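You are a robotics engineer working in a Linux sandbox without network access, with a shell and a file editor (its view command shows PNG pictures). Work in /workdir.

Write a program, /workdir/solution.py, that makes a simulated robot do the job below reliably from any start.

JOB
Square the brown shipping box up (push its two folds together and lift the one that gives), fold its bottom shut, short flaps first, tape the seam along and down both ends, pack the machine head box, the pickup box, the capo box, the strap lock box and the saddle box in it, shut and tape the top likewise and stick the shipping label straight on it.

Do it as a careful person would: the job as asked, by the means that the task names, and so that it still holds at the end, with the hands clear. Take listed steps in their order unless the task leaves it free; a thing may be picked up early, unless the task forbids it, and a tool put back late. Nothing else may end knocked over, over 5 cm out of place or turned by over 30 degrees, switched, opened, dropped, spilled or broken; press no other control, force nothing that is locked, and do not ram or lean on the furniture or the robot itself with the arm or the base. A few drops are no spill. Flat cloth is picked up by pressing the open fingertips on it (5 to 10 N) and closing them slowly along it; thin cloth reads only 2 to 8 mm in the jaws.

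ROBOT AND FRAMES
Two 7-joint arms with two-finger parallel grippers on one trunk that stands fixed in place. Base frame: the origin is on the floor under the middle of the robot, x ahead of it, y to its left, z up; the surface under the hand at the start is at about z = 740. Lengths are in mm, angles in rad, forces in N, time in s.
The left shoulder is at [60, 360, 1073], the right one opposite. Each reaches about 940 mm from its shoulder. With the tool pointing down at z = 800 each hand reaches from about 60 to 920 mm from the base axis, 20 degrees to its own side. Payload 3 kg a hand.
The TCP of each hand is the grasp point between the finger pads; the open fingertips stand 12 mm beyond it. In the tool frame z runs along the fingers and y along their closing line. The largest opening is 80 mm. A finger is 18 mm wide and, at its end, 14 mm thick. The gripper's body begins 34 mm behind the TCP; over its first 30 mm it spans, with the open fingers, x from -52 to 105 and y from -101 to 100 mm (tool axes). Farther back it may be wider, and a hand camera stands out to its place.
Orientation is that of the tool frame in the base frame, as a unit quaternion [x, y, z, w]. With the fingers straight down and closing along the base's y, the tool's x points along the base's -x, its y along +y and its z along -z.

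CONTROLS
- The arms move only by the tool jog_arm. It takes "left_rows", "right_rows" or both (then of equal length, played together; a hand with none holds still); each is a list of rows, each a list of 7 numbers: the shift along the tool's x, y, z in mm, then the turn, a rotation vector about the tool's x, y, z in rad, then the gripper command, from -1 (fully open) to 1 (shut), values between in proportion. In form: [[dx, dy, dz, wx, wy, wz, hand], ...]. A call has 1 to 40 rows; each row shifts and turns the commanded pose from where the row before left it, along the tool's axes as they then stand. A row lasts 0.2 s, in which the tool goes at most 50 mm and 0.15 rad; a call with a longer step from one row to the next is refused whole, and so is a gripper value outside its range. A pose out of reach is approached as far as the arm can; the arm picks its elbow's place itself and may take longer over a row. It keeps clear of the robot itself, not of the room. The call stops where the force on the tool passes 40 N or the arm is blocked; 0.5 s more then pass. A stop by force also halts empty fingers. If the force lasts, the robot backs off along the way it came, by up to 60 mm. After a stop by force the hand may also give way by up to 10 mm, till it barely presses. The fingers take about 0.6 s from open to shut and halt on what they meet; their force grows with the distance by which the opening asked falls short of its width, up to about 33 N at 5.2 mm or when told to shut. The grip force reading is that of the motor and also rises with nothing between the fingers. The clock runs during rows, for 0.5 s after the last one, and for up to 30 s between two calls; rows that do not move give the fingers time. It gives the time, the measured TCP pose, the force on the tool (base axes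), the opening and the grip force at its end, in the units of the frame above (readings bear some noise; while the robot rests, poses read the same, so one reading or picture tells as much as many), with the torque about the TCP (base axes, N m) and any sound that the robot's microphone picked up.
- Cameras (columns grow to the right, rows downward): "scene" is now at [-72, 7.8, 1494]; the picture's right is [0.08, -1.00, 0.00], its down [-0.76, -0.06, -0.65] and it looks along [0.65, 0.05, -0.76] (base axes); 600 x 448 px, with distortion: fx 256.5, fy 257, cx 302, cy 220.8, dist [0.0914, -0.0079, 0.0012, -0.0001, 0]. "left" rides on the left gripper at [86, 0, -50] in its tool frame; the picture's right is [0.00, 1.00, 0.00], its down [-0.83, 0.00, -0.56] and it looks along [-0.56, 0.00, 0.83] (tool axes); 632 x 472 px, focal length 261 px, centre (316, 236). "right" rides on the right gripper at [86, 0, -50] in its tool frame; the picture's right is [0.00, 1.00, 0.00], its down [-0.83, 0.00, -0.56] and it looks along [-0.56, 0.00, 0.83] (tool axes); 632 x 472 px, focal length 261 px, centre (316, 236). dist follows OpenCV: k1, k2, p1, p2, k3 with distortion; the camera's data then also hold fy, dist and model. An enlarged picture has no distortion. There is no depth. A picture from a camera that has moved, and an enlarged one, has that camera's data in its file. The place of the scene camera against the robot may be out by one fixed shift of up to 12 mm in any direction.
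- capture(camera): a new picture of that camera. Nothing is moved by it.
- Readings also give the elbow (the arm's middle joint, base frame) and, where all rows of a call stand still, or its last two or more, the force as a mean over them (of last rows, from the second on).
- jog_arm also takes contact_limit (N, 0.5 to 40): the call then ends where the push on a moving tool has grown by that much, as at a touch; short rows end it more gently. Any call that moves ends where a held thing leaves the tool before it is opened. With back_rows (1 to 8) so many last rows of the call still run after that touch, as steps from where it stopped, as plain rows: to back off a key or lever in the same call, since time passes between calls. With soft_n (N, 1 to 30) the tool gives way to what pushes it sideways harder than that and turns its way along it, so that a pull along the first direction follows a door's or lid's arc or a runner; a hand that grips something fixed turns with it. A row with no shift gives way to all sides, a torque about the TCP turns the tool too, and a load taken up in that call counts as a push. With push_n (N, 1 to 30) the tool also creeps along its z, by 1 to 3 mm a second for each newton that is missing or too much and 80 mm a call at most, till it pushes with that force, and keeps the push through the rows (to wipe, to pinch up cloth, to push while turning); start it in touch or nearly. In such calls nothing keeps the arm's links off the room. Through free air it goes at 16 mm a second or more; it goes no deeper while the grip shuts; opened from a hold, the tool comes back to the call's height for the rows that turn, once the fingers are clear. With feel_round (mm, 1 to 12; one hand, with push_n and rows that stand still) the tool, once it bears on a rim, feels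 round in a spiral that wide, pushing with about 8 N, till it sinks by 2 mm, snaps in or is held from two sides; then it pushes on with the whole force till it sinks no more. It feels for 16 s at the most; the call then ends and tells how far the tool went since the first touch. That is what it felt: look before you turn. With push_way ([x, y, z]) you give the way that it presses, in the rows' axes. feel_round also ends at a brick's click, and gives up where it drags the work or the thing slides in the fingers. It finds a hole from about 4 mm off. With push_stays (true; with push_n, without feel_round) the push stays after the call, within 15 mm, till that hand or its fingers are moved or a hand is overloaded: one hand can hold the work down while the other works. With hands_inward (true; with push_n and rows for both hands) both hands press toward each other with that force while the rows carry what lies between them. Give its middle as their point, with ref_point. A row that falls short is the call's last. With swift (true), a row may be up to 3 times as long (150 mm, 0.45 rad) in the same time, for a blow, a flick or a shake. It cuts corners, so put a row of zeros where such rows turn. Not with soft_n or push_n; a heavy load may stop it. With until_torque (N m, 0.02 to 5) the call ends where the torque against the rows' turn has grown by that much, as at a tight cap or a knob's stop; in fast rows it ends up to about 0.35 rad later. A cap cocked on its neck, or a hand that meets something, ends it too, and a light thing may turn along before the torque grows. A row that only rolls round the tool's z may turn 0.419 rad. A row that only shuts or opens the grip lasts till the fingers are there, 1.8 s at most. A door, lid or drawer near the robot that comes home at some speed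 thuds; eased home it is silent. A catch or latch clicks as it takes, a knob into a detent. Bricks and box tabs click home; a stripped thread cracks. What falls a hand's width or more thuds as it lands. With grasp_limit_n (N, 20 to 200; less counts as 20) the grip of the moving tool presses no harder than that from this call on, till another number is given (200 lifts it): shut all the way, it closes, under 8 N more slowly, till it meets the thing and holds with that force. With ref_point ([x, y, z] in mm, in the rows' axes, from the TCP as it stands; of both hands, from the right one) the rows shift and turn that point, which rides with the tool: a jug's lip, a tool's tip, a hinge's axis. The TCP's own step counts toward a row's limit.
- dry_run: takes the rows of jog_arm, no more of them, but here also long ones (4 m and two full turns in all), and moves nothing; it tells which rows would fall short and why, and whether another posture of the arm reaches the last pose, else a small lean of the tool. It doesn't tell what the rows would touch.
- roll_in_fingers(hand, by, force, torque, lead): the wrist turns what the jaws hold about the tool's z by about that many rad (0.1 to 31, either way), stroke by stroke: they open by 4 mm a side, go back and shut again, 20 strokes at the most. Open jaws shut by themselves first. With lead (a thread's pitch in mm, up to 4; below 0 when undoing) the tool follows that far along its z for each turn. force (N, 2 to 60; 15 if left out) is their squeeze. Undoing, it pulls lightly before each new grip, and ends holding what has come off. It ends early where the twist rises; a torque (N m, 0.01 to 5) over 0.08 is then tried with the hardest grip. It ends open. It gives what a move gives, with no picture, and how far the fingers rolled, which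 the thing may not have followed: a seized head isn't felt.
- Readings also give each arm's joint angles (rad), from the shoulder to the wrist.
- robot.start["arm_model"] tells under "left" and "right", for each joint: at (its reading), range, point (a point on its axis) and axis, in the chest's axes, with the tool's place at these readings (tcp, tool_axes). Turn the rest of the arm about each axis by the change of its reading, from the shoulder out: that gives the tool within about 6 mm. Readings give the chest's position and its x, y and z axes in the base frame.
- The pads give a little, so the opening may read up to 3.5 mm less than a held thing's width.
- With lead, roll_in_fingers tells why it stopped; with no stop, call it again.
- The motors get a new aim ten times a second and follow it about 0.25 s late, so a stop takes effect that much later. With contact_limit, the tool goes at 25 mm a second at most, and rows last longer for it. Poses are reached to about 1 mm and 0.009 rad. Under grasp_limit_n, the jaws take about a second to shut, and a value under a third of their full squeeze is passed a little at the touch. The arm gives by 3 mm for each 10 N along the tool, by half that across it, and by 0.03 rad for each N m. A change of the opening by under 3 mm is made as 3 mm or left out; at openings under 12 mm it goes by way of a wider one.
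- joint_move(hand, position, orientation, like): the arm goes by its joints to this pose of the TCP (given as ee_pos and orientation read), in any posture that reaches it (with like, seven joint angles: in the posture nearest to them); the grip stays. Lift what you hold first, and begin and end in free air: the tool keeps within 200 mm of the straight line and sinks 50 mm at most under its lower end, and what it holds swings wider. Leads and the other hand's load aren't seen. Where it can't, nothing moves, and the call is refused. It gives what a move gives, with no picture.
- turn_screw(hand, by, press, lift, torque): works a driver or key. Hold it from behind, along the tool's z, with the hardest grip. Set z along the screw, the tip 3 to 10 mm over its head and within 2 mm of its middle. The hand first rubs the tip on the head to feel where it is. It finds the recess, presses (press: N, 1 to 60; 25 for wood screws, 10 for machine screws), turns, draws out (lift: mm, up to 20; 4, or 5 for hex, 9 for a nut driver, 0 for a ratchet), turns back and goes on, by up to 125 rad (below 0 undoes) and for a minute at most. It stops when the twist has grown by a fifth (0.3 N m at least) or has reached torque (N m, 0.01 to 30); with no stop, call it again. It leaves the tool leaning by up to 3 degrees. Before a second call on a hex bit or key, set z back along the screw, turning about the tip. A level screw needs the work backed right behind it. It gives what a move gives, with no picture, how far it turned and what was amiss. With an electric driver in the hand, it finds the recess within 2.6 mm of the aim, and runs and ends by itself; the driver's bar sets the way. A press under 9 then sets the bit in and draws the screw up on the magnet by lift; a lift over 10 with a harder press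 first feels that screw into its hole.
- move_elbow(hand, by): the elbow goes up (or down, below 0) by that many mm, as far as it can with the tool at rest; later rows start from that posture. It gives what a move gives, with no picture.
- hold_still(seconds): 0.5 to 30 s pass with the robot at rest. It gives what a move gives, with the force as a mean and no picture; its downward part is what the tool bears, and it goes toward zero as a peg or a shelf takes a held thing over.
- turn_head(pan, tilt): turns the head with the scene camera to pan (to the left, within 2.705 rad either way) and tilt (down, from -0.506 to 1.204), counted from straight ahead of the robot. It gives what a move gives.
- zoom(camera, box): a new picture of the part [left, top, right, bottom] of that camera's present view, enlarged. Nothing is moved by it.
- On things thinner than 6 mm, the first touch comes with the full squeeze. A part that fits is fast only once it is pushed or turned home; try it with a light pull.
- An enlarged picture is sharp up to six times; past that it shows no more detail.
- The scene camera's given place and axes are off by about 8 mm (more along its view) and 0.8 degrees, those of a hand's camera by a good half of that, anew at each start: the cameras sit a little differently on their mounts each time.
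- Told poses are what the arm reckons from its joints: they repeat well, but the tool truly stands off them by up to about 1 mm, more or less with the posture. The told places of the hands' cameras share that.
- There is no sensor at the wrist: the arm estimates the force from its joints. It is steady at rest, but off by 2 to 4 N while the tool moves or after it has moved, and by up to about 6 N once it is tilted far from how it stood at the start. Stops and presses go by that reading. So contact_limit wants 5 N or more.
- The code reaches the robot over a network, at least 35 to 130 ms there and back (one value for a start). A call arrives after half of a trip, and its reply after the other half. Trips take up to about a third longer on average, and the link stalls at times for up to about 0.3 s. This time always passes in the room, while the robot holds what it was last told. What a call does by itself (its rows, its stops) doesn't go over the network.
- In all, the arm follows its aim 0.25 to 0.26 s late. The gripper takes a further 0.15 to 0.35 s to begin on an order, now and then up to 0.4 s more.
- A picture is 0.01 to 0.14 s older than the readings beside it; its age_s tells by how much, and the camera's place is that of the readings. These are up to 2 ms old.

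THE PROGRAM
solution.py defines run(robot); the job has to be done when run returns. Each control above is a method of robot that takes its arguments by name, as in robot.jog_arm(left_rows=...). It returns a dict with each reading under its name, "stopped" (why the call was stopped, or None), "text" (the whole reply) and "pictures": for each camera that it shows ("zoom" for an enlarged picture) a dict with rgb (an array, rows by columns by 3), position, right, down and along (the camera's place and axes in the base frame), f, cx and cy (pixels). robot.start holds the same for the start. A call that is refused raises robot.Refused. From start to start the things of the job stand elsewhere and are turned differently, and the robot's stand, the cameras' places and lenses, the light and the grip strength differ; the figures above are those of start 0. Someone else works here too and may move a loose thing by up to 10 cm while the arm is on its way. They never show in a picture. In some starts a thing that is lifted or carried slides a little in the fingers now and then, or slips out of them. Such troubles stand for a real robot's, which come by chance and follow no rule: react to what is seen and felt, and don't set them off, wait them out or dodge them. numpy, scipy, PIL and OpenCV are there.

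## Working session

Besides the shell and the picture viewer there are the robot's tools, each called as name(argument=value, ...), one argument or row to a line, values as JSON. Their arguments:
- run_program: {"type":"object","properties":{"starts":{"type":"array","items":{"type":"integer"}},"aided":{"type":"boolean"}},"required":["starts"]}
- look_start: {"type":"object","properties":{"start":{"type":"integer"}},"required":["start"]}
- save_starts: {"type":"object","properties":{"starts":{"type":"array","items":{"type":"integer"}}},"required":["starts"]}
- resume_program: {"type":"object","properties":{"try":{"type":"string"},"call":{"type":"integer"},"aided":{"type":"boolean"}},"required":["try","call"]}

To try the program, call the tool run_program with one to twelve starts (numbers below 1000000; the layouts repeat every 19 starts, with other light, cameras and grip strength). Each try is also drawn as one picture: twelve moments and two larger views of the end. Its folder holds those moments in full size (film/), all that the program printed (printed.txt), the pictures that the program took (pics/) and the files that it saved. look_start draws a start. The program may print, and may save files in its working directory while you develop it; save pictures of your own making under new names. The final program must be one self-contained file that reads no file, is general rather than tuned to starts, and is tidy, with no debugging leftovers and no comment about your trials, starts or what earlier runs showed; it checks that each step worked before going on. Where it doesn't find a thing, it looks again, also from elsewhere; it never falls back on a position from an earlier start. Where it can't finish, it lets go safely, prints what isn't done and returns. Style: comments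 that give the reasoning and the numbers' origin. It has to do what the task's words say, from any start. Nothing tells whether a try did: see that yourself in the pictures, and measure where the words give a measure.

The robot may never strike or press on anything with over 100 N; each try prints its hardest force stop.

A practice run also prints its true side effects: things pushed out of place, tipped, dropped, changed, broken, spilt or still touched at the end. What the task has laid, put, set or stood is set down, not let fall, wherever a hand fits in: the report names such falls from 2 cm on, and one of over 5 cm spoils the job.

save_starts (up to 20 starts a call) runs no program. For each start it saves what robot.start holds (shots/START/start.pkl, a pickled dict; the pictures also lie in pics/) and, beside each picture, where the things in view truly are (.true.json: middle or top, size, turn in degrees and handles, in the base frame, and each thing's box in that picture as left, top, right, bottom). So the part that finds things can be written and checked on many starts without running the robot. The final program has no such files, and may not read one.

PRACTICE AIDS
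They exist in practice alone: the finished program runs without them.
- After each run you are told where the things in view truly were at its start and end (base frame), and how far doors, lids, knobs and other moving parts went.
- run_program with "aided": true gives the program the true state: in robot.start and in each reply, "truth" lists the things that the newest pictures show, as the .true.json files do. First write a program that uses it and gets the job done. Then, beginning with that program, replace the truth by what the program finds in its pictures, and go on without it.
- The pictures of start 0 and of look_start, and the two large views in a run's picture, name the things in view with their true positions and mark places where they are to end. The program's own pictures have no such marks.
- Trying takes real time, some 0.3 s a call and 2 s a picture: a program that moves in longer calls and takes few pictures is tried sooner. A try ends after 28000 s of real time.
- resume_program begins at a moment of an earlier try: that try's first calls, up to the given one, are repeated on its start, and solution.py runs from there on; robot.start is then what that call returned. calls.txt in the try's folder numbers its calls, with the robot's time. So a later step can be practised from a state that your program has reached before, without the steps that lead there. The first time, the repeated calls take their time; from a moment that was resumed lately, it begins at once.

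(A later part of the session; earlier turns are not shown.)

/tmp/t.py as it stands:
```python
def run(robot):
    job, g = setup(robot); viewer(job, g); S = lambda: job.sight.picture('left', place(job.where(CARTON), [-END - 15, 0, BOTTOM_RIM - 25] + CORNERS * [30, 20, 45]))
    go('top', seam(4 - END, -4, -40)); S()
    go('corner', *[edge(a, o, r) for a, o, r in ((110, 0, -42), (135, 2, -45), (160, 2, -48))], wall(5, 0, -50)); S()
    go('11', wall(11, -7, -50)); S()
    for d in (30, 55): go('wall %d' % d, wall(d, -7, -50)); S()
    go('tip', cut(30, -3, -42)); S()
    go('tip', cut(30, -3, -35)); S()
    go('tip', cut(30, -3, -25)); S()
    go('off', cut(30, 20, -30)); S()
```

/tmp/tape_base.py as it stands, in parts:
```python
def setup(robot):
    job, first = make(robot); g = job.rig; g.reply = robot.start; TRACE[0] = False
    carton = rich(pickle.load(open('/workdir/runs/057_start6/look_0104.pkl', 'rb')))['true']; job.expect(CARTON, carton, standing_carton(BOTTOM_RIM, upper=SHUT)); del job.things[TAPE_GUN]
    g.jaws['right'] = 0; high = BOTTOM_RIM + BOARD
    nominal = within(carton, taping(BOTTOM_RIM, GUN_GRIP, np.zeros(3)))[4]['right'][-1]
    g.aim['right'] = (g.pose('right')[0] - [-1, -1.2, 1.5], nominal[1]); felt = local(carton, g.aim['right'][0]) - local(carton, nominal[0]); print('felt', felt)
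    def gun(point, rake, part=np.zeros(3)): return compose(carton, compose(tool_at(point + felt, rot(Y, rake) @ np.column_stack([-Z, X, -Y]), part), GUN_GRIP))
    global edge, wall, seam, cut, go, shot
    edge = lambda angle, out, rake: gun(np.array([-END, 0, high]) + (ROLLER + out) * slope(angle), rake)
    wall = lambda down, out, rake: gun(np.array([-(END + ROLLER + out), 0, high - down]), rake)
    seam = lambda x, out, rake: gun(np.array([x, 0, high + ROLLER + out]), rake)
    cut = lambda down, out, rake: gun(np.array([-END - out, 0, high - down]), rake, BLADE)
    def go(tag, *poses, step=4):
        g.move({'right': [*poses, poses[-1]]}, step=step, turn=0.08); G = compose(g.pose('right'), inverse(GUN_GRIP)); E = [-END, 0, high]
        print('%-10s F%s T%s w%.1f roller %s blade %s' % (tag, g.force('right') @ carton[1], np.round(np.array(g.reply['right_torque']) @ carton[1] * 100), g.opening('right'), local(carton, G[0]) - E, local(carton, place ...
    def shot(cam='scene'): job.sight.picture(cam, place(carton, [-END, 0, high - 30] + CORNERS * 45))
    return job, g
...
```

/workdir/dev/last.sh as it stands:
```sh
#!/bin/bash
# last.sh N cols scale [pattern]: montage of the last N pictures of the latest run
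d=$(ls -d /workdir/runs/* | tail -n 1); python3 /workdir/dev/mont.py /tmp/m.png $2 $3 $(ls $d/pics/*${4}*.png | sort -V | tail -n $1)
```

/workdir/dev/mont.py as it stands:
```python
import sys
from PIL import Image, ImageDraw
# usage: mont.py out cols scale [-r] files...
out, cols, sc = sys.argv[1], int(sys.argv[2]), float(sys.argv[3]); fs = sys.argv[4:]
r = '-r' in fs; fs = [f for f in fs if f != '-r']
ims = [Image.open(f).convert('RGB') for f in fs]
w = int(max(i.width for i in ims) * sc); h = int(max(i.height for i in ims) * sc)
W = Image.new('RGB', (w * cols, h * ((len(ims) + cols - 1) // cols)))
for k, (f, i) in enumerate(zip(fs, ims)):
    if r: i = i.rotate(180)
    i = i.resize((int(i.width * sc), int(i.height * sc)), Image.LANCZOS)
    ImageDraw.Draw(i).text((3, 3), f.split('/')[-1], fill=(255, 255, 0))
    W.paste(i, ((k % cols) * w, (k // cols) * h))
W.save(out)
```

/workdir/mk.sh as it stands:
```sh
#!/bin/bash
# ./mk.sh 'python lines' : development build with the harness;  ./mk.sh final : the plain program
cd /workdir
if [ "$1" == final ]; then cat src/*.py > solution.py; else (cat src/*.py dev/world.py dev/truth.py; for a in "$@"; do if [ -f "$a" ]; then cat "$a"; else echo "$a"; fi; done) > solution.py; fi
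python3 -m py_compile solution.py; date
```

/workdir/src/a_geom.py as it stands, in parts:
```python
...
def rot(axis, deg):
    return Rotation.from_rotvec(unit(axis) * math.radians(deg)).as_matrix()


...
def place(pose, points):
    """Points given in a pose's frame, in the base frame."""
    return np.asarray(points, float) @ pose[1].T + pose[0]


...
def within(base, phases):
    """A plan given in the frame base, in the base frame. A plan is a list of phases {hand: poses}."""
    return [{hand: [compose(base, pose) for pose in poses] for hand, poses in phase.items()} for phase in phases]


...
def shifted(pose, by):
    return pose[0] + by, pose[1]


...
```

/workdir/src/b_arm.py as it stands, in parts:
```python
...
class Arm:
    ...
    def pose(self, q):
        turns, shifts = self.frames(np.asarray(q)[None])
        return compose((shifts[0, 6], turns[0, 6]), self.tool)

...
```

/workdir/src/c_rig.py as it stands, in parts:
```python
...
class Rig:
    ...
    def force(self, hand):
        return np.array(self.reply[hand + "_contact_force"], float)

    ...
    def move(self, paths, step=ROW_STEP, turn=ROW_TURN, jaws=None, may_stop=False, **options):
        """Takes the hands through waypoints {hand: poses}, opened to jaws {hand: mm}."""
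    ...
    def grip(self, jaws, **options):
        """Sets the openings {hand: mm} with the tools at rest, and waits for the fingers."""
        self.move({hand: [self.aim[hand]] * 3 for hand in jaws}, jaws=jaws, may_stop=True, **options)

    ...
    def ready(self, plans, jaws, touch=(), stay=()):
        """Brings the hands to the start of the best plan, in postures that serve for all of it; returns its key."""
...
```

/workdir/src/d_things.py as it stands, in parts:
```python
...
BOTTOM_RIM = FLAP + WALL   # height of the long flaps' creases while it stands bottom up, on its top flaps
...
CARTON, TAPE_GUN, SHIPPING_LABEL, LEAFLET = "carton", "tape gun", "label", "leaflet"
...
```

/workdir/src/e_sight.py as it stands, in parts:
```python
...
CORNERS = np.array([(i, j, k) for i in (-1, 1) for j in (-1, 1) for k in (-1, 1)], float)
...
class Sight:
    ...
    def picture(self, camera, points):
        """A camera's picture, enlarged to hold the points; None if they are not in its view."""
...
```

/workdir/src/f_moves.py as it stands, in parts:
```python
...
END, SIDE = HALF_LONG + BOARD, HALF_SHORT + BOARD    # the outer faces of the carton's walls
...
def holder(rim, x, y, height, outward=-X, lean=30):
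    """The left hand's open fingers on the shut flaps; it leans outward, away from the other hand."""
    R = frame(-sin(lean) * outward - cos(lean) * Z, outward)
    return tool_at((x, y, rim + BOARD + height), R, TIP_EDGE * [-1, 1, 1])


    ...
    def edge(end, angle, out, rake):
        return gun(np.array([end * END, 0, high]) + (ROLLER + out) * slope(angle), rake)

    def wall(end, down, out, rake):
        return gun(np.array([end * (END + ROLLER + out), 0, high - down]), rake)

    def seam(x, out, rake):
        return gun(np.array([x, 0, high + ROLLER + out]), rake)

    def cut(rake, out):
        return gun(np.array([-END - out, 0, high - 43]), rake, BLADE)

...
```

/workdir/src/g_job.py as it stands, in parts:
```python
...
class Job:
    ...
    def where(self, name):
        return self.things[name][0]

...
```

```bash
cd /workdir; sh dev/last.sh 9 3 0.9
```

```text
ls: cannot access '/workdir/runs/060_start6/pics/**.png': No such file or directory
Traceback (most recent call last):
  File "/workdir/dev/mont.py", line 7, in <module>
    w = int(max(i.width for i in ims) * sc); h = int(max(i.height for i in ims) * sc)
            ~~~^^^^^^^^^^^^^^^^^^^^^^
ValueError: max() iterable argument is empty
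```

View /tmp/m.png

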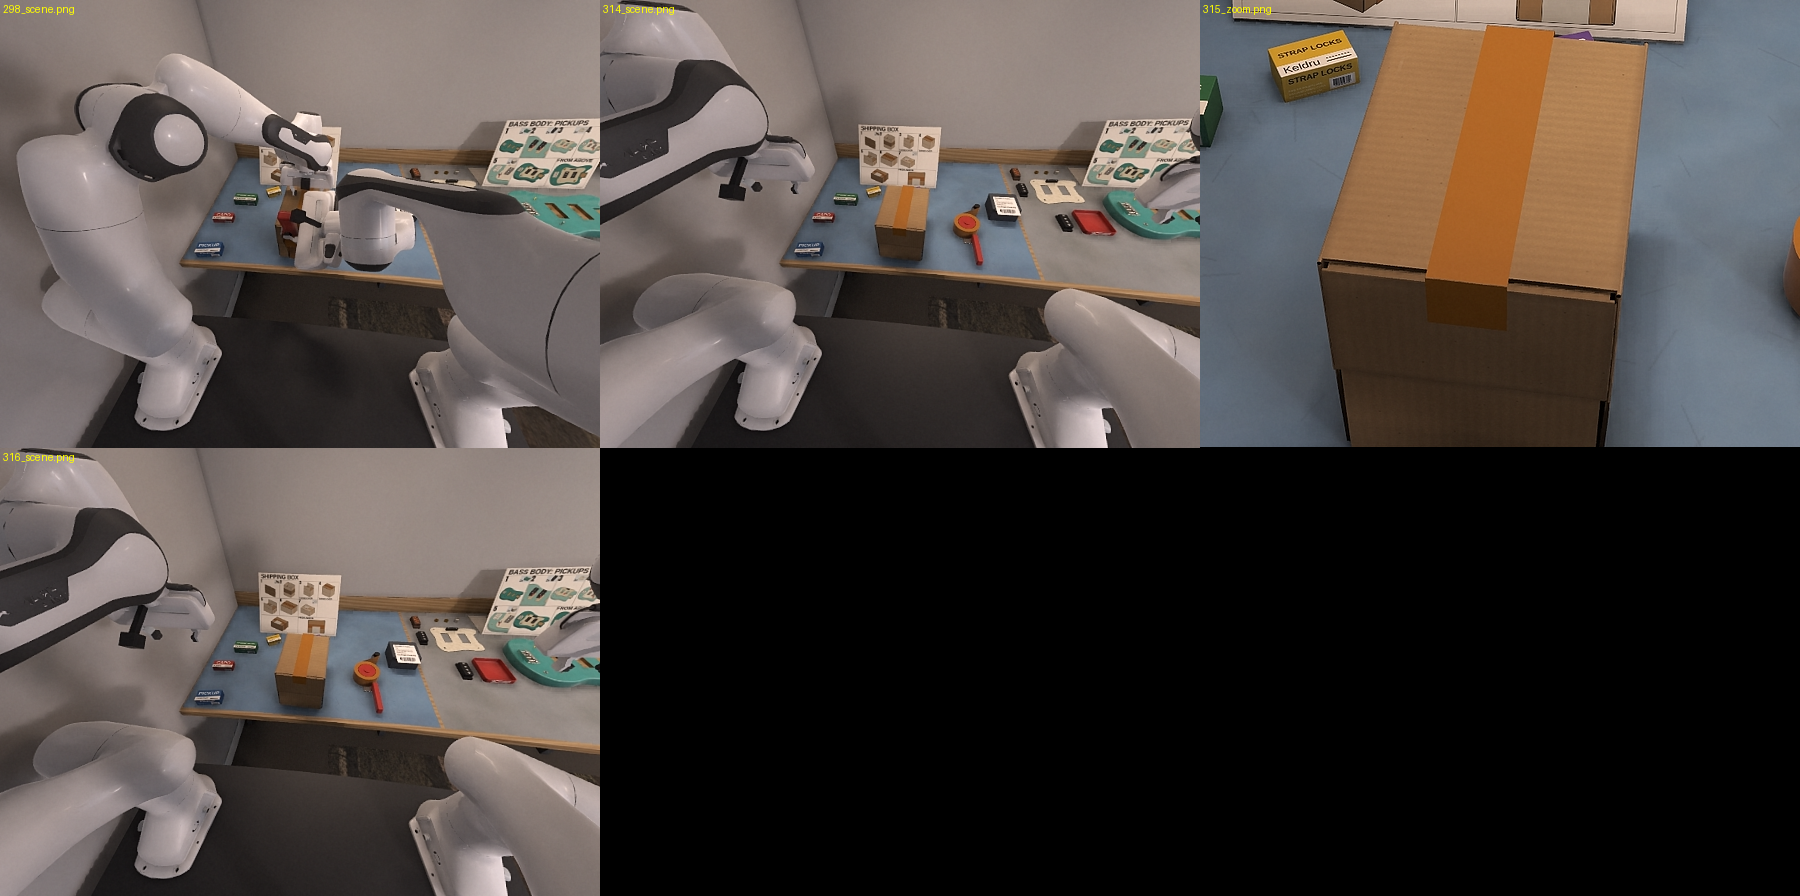

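```bash
cd /workdir; sed -i "s/    g.jaws\['right'\] = 0; high/    g.aim['left'] = shifted(g.pose('left'), -np.array([0.7, 0.5, 6.2])); g.jaws['left'] = 80; g.jaws['right'] = 0; high/" /tmp/tape_base.py; rm /tmp/m.png; ./mk.sh 'aid()' 'FROM=(57,5)' /tmp/tape_base.py /tmp/t.py
```

```text
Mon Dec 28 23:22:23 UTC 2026
```

resume_program(
  try="runs/057_start6",
  call=125,
  aided=true,
)

```text
start 6: the program crashed; ended at 222 s after 2 calls; force stops 0; side effects: post gun is still touched; picture: runs/061_start6/film.png
truly, at the start (base frame, mm): brown shipping box middle [535.0, 171.0, 742.0], turned -90.0 degrees; machine head box middle [726.0, 376.0, 759.0], turned -90.0 degrees; brown shipping box inside top [490.0, 171.0, 829.0], turned -90.0 degrees; pickup box middle [411.0, 440.0, 758.0], turned -83.0 degrees; capo box middle [594.0, 447.0, 754.0], turned -87.0 degrees; strap lock box middle [798.0, 248.0, 755.0], turned -62.0 degrees; saddle box middle [821.0, 36.0, 752.0], turned -68.0 degrees; shipping label middle [680.0, -380.0, 815.0], turned -90.0 degrees; brown shipping box back wall middle [535.0, -1.0, 752.0], turned to 178.0 degrees (shut 90.0, open 0.0); red tape gun middle [548.0, -216.0, 769.0], turned 2.0 degrees; brown shipping box back bottom flap middle [441.0, -1.0, 752.0], turned to 0.0 degrees (shut 90.0, open 0.0); brown shipping box back top flap middle [629.0, -1.0, 752.0], turned to 0.0 degrees (shut 90.0, open 0.0); brown shipping box left bottom flap middle [445.0, 200.0, 749.0], turned to 0.0 degrees (shut 90.0, open 0.0); brown shipping box front bottom flap middle [441.0, 171.0, 742.0], turned to 0.0 degrees (shut 90.0, open 0.0); brown shipping box left wall middle [535.0, 200.0, 749.0], turned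 to 2.0 degrees (shut 90.0, open 0.0); brown shipping box front top flap middle [629.0, 171.0, 742.0], turned to 0.0 degrees (shut 90.0, open 0.0)
truly, at the end (base frame, mm): brown shipping box middle [472.0, 4.0, 877.0], turned -48.0 degrees; pickup box middle [411.0, 440.0, 758.0], turned -83.0 degrees; capo box middle [594.0, 447.0, 754.0], turned -87.0 degrees; shipping label middle [680.0, -380.0, 815.0], turned -90.0 degrees; brown shipping box back bottom flap middle [571.0, 92.0, 928.0], turned to 90.3 degrees (shut 90.0, open 0.0); red tape gun middle [442.0, 166.0, 1086.0], turned -51.0 degrees; brown shipping box back wall middle [604.0, 121.0, 877.0], turned to 90.3 degrees (shut 90.0, open 0.0); brown shipping box front bottom flap middle [504.0, 34.0, 928.0], turned to 90.2 degrees (shut 90.0, open 0.0); brown shipping box left wall middle [460.0, 150.0, 877.0], turned to 89.7 degrees (shut 90.0, open 0.0); brown shipping box back top flap middle [603.0, 120.0, 783.0], turned to 1.8 degrees (shut 90.0, open 0.0); brown shipping box left top flap middle [459.0, 151.0, 787.0], turned to -1.1 degrees (shut 90.0, open 0.0); brown shipping box front top flap middle [472.0, 5.0, 783.0], turned to 0.4 degrees (shut 90.0, open 0.0); shipping box leaflet middle [969.0, 130.0, 873.0], turned -90.0 degrees
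truly, parts that move: brown shipping box back wall turns from 90 (shut) to 0 (open) degrees: 178 at the start, 90.3 to 178 on the way, 90.3 at the end; brown shipping box back bottom flap turns from 90 (shut) to 0 (open) degrees: 0 at the start, 0 to 90.3 on the way, 90.3 at the end; brown shipping box back top flap turns from 90 (shut) to 0 (open) degrees: 0 at the start, 0 to 1.8 on the way, 1.8 at the end; brown shipping box left bottom flap turns from 90 (shut) to 0 (open) degrees: 0 at the start, 0 to 90 on the way, 90 at the end; brown shipping box front bottom flap turns from 90 (shut) to 0 (open) degrees: 0 at the start, 0 to 90.2 on the way, 90.2 at the end; brown shipping box left wall turns from 90 (shut) to 0 (open) degrees: 2 at the start, 2 to 89.7 on the way, 89.7 at the end; brown shipping box front top flap turns from 90 (shut) to 0 (open) degrees: 0 at the start, 0 to 0.4 on the way, 0.4 at the end; brown shipping box left top flap turns from 90 (shut) to 0 (open) degrees: -1.1 at the start, -1.1 to -1.1 on the way, -1.1 at the end
resumed at clock 218.8 saved 144.9
felt [0.7 0.1 1.5]
   plan None -9.0
Traceback (most recent call last):
  File "solution.py", line 1628, in run
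    job, g = setup(robot); viewer(job, g); S = lambda: job.sight.picture('left', place(job.where(CARTON), [-END - 15, 0, BOTTOM_RIM - 25] + CORNERS * [30, 20, 45]))
                           ~~~~~~^^^^^^^^
  File "solution.py", line 1626, in viewer
    k = g.ready(plans, {}, [CARTON], stay=['right']); g.move(plans[k][1], step=10); print(g.force('left'))
  File "solution.py", line 592, in ready
    raise Failed("no posture of the arms serves for the move")
<run_path>.Failed: no posture of the arms serves for the move
```

```bash
cd /workdir; sh dev/last.sh 9 3 0.9
```

```text
ls: cannot access '/workdir/runs/061_start6/pics/**.png': No such file or directory
Traceback (most recent call last):
  File "/workdir/dev/mont.py", line 7, in <module>
    w = int(max(i.width for i in ims) * sc); h = int(max(i.height for i in ims) * sc)
            ~~~^^^^^^^^^^^^^^^^^^^^^^
ValueError: max() iterable argument is empty
```

View /tmp/m.png

```text
The path /tmp/m.png does not exist. Please provide a valid path.
```

```bash
cd /workdir; cat >> /tmp/tape_base.py <<'E'
def viewer(job, g):
    carton = job.where(CARTON); g.move({'left': [shifted(g.pose('left'), 40 * Z)]}); g.grip({'left': 0})
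    plans = {(a, l, x): within(carton, [{'left': [holder(BOTTOM_RIM, x, 74, h, rot(Z, a) @ Y, l)]} for h in (25, -6)]) for a, x in ((25, -98), (15, -105), (25, -80), (5, -105)) for l in (30, 42, 55)}
    g.planner.arms['right'].load = []
    k = g.ready(plans, {}, [CARTON], stay=['right']); g.move(plans[k][1], step=10); print(g.force('left'))
E
cat > /tmp/t.py <<'E'
def run(robot):
    job, g = setup(robot); S = lambda: job.sight.picture('left', place(job.where(CARTON), [-END - 15, 0, BOTTOM_RIM - 25] + CORNERS * [30, 20, 45]))
    go('top', seam(4 - END, -4, -40))
    go('corner', *[edge(a, o, r) for a, o, r in ((110, 0, -42), (135, 2, -45), (160, 2, -48))], wall(11, 2, -50)); viewer(job, g); S()
    go('11', wall(11, -7, -50)); S()
    for d in (30, 55): go('wall %d' % d, wall(d, -7, -50)); S()
    go('tip', cut(30, -3, -42)); S()
    go('tip', cut(30, -3, -35)); S()
    go('tip', cut(30, -3, -25)); S()
    go('off', cut(30, 20, -30)); S()
E
./mk.sh 'aid()' 'FROM=(57,5)' /tmp/tape_base.py /tmp/t.py
```

```text
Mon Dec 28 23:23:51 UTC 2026
```

resume_program(
  try="runs/057_start6",
  call=125,
  aided=true,
)

```text
start 6: the program ran to its end; ended at 247 s after 21 calls; force stops 0; side effects: post carton back bottom is still touched; post gun is still touched; picture: runs/062_start6/film.png
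truly, at the start (base frame, mm): brown shipping box middle [535.0, 171.0, 742.0], turned -90.0 degrees; machine head box middle [726.0, 376.0, 759.0], turned -90.0 degrees; brown shipping box inside top [490.0, 171.0, 829.0], turned -90.0 degrees; pickup box middle [411.0, 440.0, 758.0], turned -83.0 degrees; capo box middle [594.0, 447.0, 754.0], turned -87.0 degrees; strap lock box middle [798.0, 248.0, 755.0], turned -62.0 degrees; saddle box middle [821.0, 36.0, 752.0], turned -68.0 degrees; shipping label middle [680.0, -380.0, 815.0], turned -90.0 degrees; brown shipping box back wall middle [535.0, -1.0, 752.0], turned to 178.0 degrees (shut 90.0, open 0.0); red tape gun middle [548.0, -216.0, 769.0], turned 2.0 degrees; brown shipping box back bottom flap middle [441.0, -1.0, 752.0], turned to 0.0 degrees (shut 90.0, open 0.0); brown shipping box back top flap middle [629.0, -1.0, 752.0], turned to 0.0 degrees (shut 90.0, open 0.0); brown shipping box left bottom flap middle [445.0, 200.0, 749.0], turned to 0.0 degrees (shut 90.0, open 0.0); brown shipping box front bottom flap middle [441.0, 171.0, 742.0], turned to 0.0 degrees (shut 90.0, open 0.0); brown shipping box left wall middle [535.0, 200.0, 749.0], turned to 2.0 degrees (shut 90.0, open 0.0); brown shipping box front top flap middle [629.0, 171.0, 742.0], turned to 0.0 degrees (shut 90.0, open 0.0)
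truly, at the end (base frame, mm): brown shipping box middle [474.0, 4.0, 877.0], turned -48.0 degrees; pickup box middle [411.0, 440.0, 758.0], turned -83.0 degrees; capo box middle [594.0, 447.0, 754.0], turned -87.0 degrees; shipping label middle [680.0, -380.0, 815.0], turned -90.0 degrees; red tape gun middle [415.0, 195.0, 1025.0], turned -51.0 degrees; brown shipping box left bottom flap middle [491.0, 116.0, 924.0], turned to 89.9 degrees (shut 90.0, open 0.0); brown shipping box left wall middle [462.0, 149.0, 877.0], turned to 89.7 degrees (shut 90.0, open 0.0); brown shipping box back bottom flap middle [573.0, 91.0, 928.0], turned to 90.2 degrees (shut 90.0, open 0.0); brown shipping box back wall middle [606.0, 120.0, 877.0], turned to 90.3 degrees (shut 90.0, open 0.0); brown shipping box front bottom flap middle [507.0, 33.0, 928.0], turned to 90.2 degrees (shut 90.0, open 0.0); brown shipping box left top flap middle [462.0, 150.0, 787.0], turned to -1.1 degrees (shut 90.0, open 0.0); brown shipping box back top flap middle [604.0, 119.0, 783.0], turned to 2.2 degrees (shut 90.0, open 0.0); brown shipping box front top flap middle [475.0, 4.0, 783.0], turned to 0.3 degrees (shut 90.0, open 0.0)
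truly, parts that move: brown shipping box back wall turns from 90 (shut) to 0 (open) degrees: 178 at the start, 90.3 to 178 on the way, 90.3 at the end; brown shipping box back bottom flap turns from 90 (shut) to 0 (open) degrees: 0 at the start, 0 to 90.3 on the way, 90.2 at the end; brown shipping box back top flap turns from 90 (shut) to 0 (open) degrees: 0 at the start, 0 to 2.2 on the way, 2.2 at the end; brown shipping box left bottom flap turns from 90 (shut) to 0 (open) degrees: 0 at the start, 0 to 90 on the way, 89.9 at the end; brown shipping box front bottom flap turns from 90 (shut) to 0 (open) degrees: 0 at the start, 0 to 90.2 on the way, 90.2 at the end; brown shipping box left wall turns from 90 (shut) to 0 (open) degrees: 2 at the start, 2 to 89.7 on the way, 89.7 at the end; brown shipping box front top flap turns from 90 (shut) to 0 (open) degrees: 0 at the start, 0 to 0.3 on the way, 0.3 at the end; brown shipping box left top flap turns from 90 (shut) to 0 (open) degrees: -1.1 at the start, -1.1 to -1.1 on the way, -1.1 at the end
resumed at clock 218.8 saved 144.9
felt [0.7 0.1 1.5]
top        F[1.  0.1 1.8] T[  9. -30.  -1.] w22.1 roller [ 6.4 -0.6 11.7] blade [19.  -0.8 36.2]
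corner     F[ 0.8 -1.2 -6.1] T[21. 34.  6.] w22.1 roller [-13.4  -1.4  -9.7] blade [-5.  -1.3 16.6]
   plan (25, 30, -98) 1.5
[-2.   4.6 12.7]
   NOTE #87 jog_arm ['heard: rip']
11         F[-3.2  0.7 -6. ] T[17. 80.  0.] w22.1 roller [ -8.9  -2.1 -12.1] blade [-0.1 -2.  14. ]
   NOTE #89 jog_arm ['heard: rip']
wall 30    F[-2.4 -0.1 -5.6] T[12. 91.  7.] w22.4 roller [ -7.9  -1.4 -30.1] blade [ 0.8 -1.3 -3.9]
wall 55    F[-2.1 -1.  -6. ] T[11. 81.  7.] w22.4 roller [ -7.8  -1.8 -55.3] blade [  1.   -1.7 -29.2]
   NOTE #93 jog_arm ['heard: snap']
tip        F[ 0.   0.  -7.5] T[ 30.  14. -22.] w22.4 roller [ -7.7  -0.9 -53.8] blade [  4.3  -0.9 -29. ]
tip        F[-0.4  0.6 -6. ] T[ 11.  24. -21.] w22.4 roller [-10.6  -1.  -52.1] blade [  4.2  -1.  -28.8]
tip        F[-2.2 -1.5 -3.3] T[  6.  43. -10.] w22.4 roller [-17.   -0.6 -48.1] blade [  1.8  -0.5 -27.9]
off        F[ 0.7  0.  -5.5] T[13. 13. -6.] w22.1 roller [-35.4  -0.8 -50.8] blade [-18.6  -0.9 -28.9]
```

```bash
cd /workdir; sh dev/last.sh 9 3 0.9
```

```text
(no output)
```

```bash
cd /workdir; ls; wc -l src/*
```

```text
__pycache__
dev
mk.sh
old
pics
runs
shots
solution.py
src
start0
  143 src/a_geom.py
  299 src/b_arm.py
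  165 src/c_rig.py
   78 src/d_things.py
   39 src/e_sight.py
  321 src/f_moves.py
  358 src/g_job.py
    6 src/h_run.py
 1409 total
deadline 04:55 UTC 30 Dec
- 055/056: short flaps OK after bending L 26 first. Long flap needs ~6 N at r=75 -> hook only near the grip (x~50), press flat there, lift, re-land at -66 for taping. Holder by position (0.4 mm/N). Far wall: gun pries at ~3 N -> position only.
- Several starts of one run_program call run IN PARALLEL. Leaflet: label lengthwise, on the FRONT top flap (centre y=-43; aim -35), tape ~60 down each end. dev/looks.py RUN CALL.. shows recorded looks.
```

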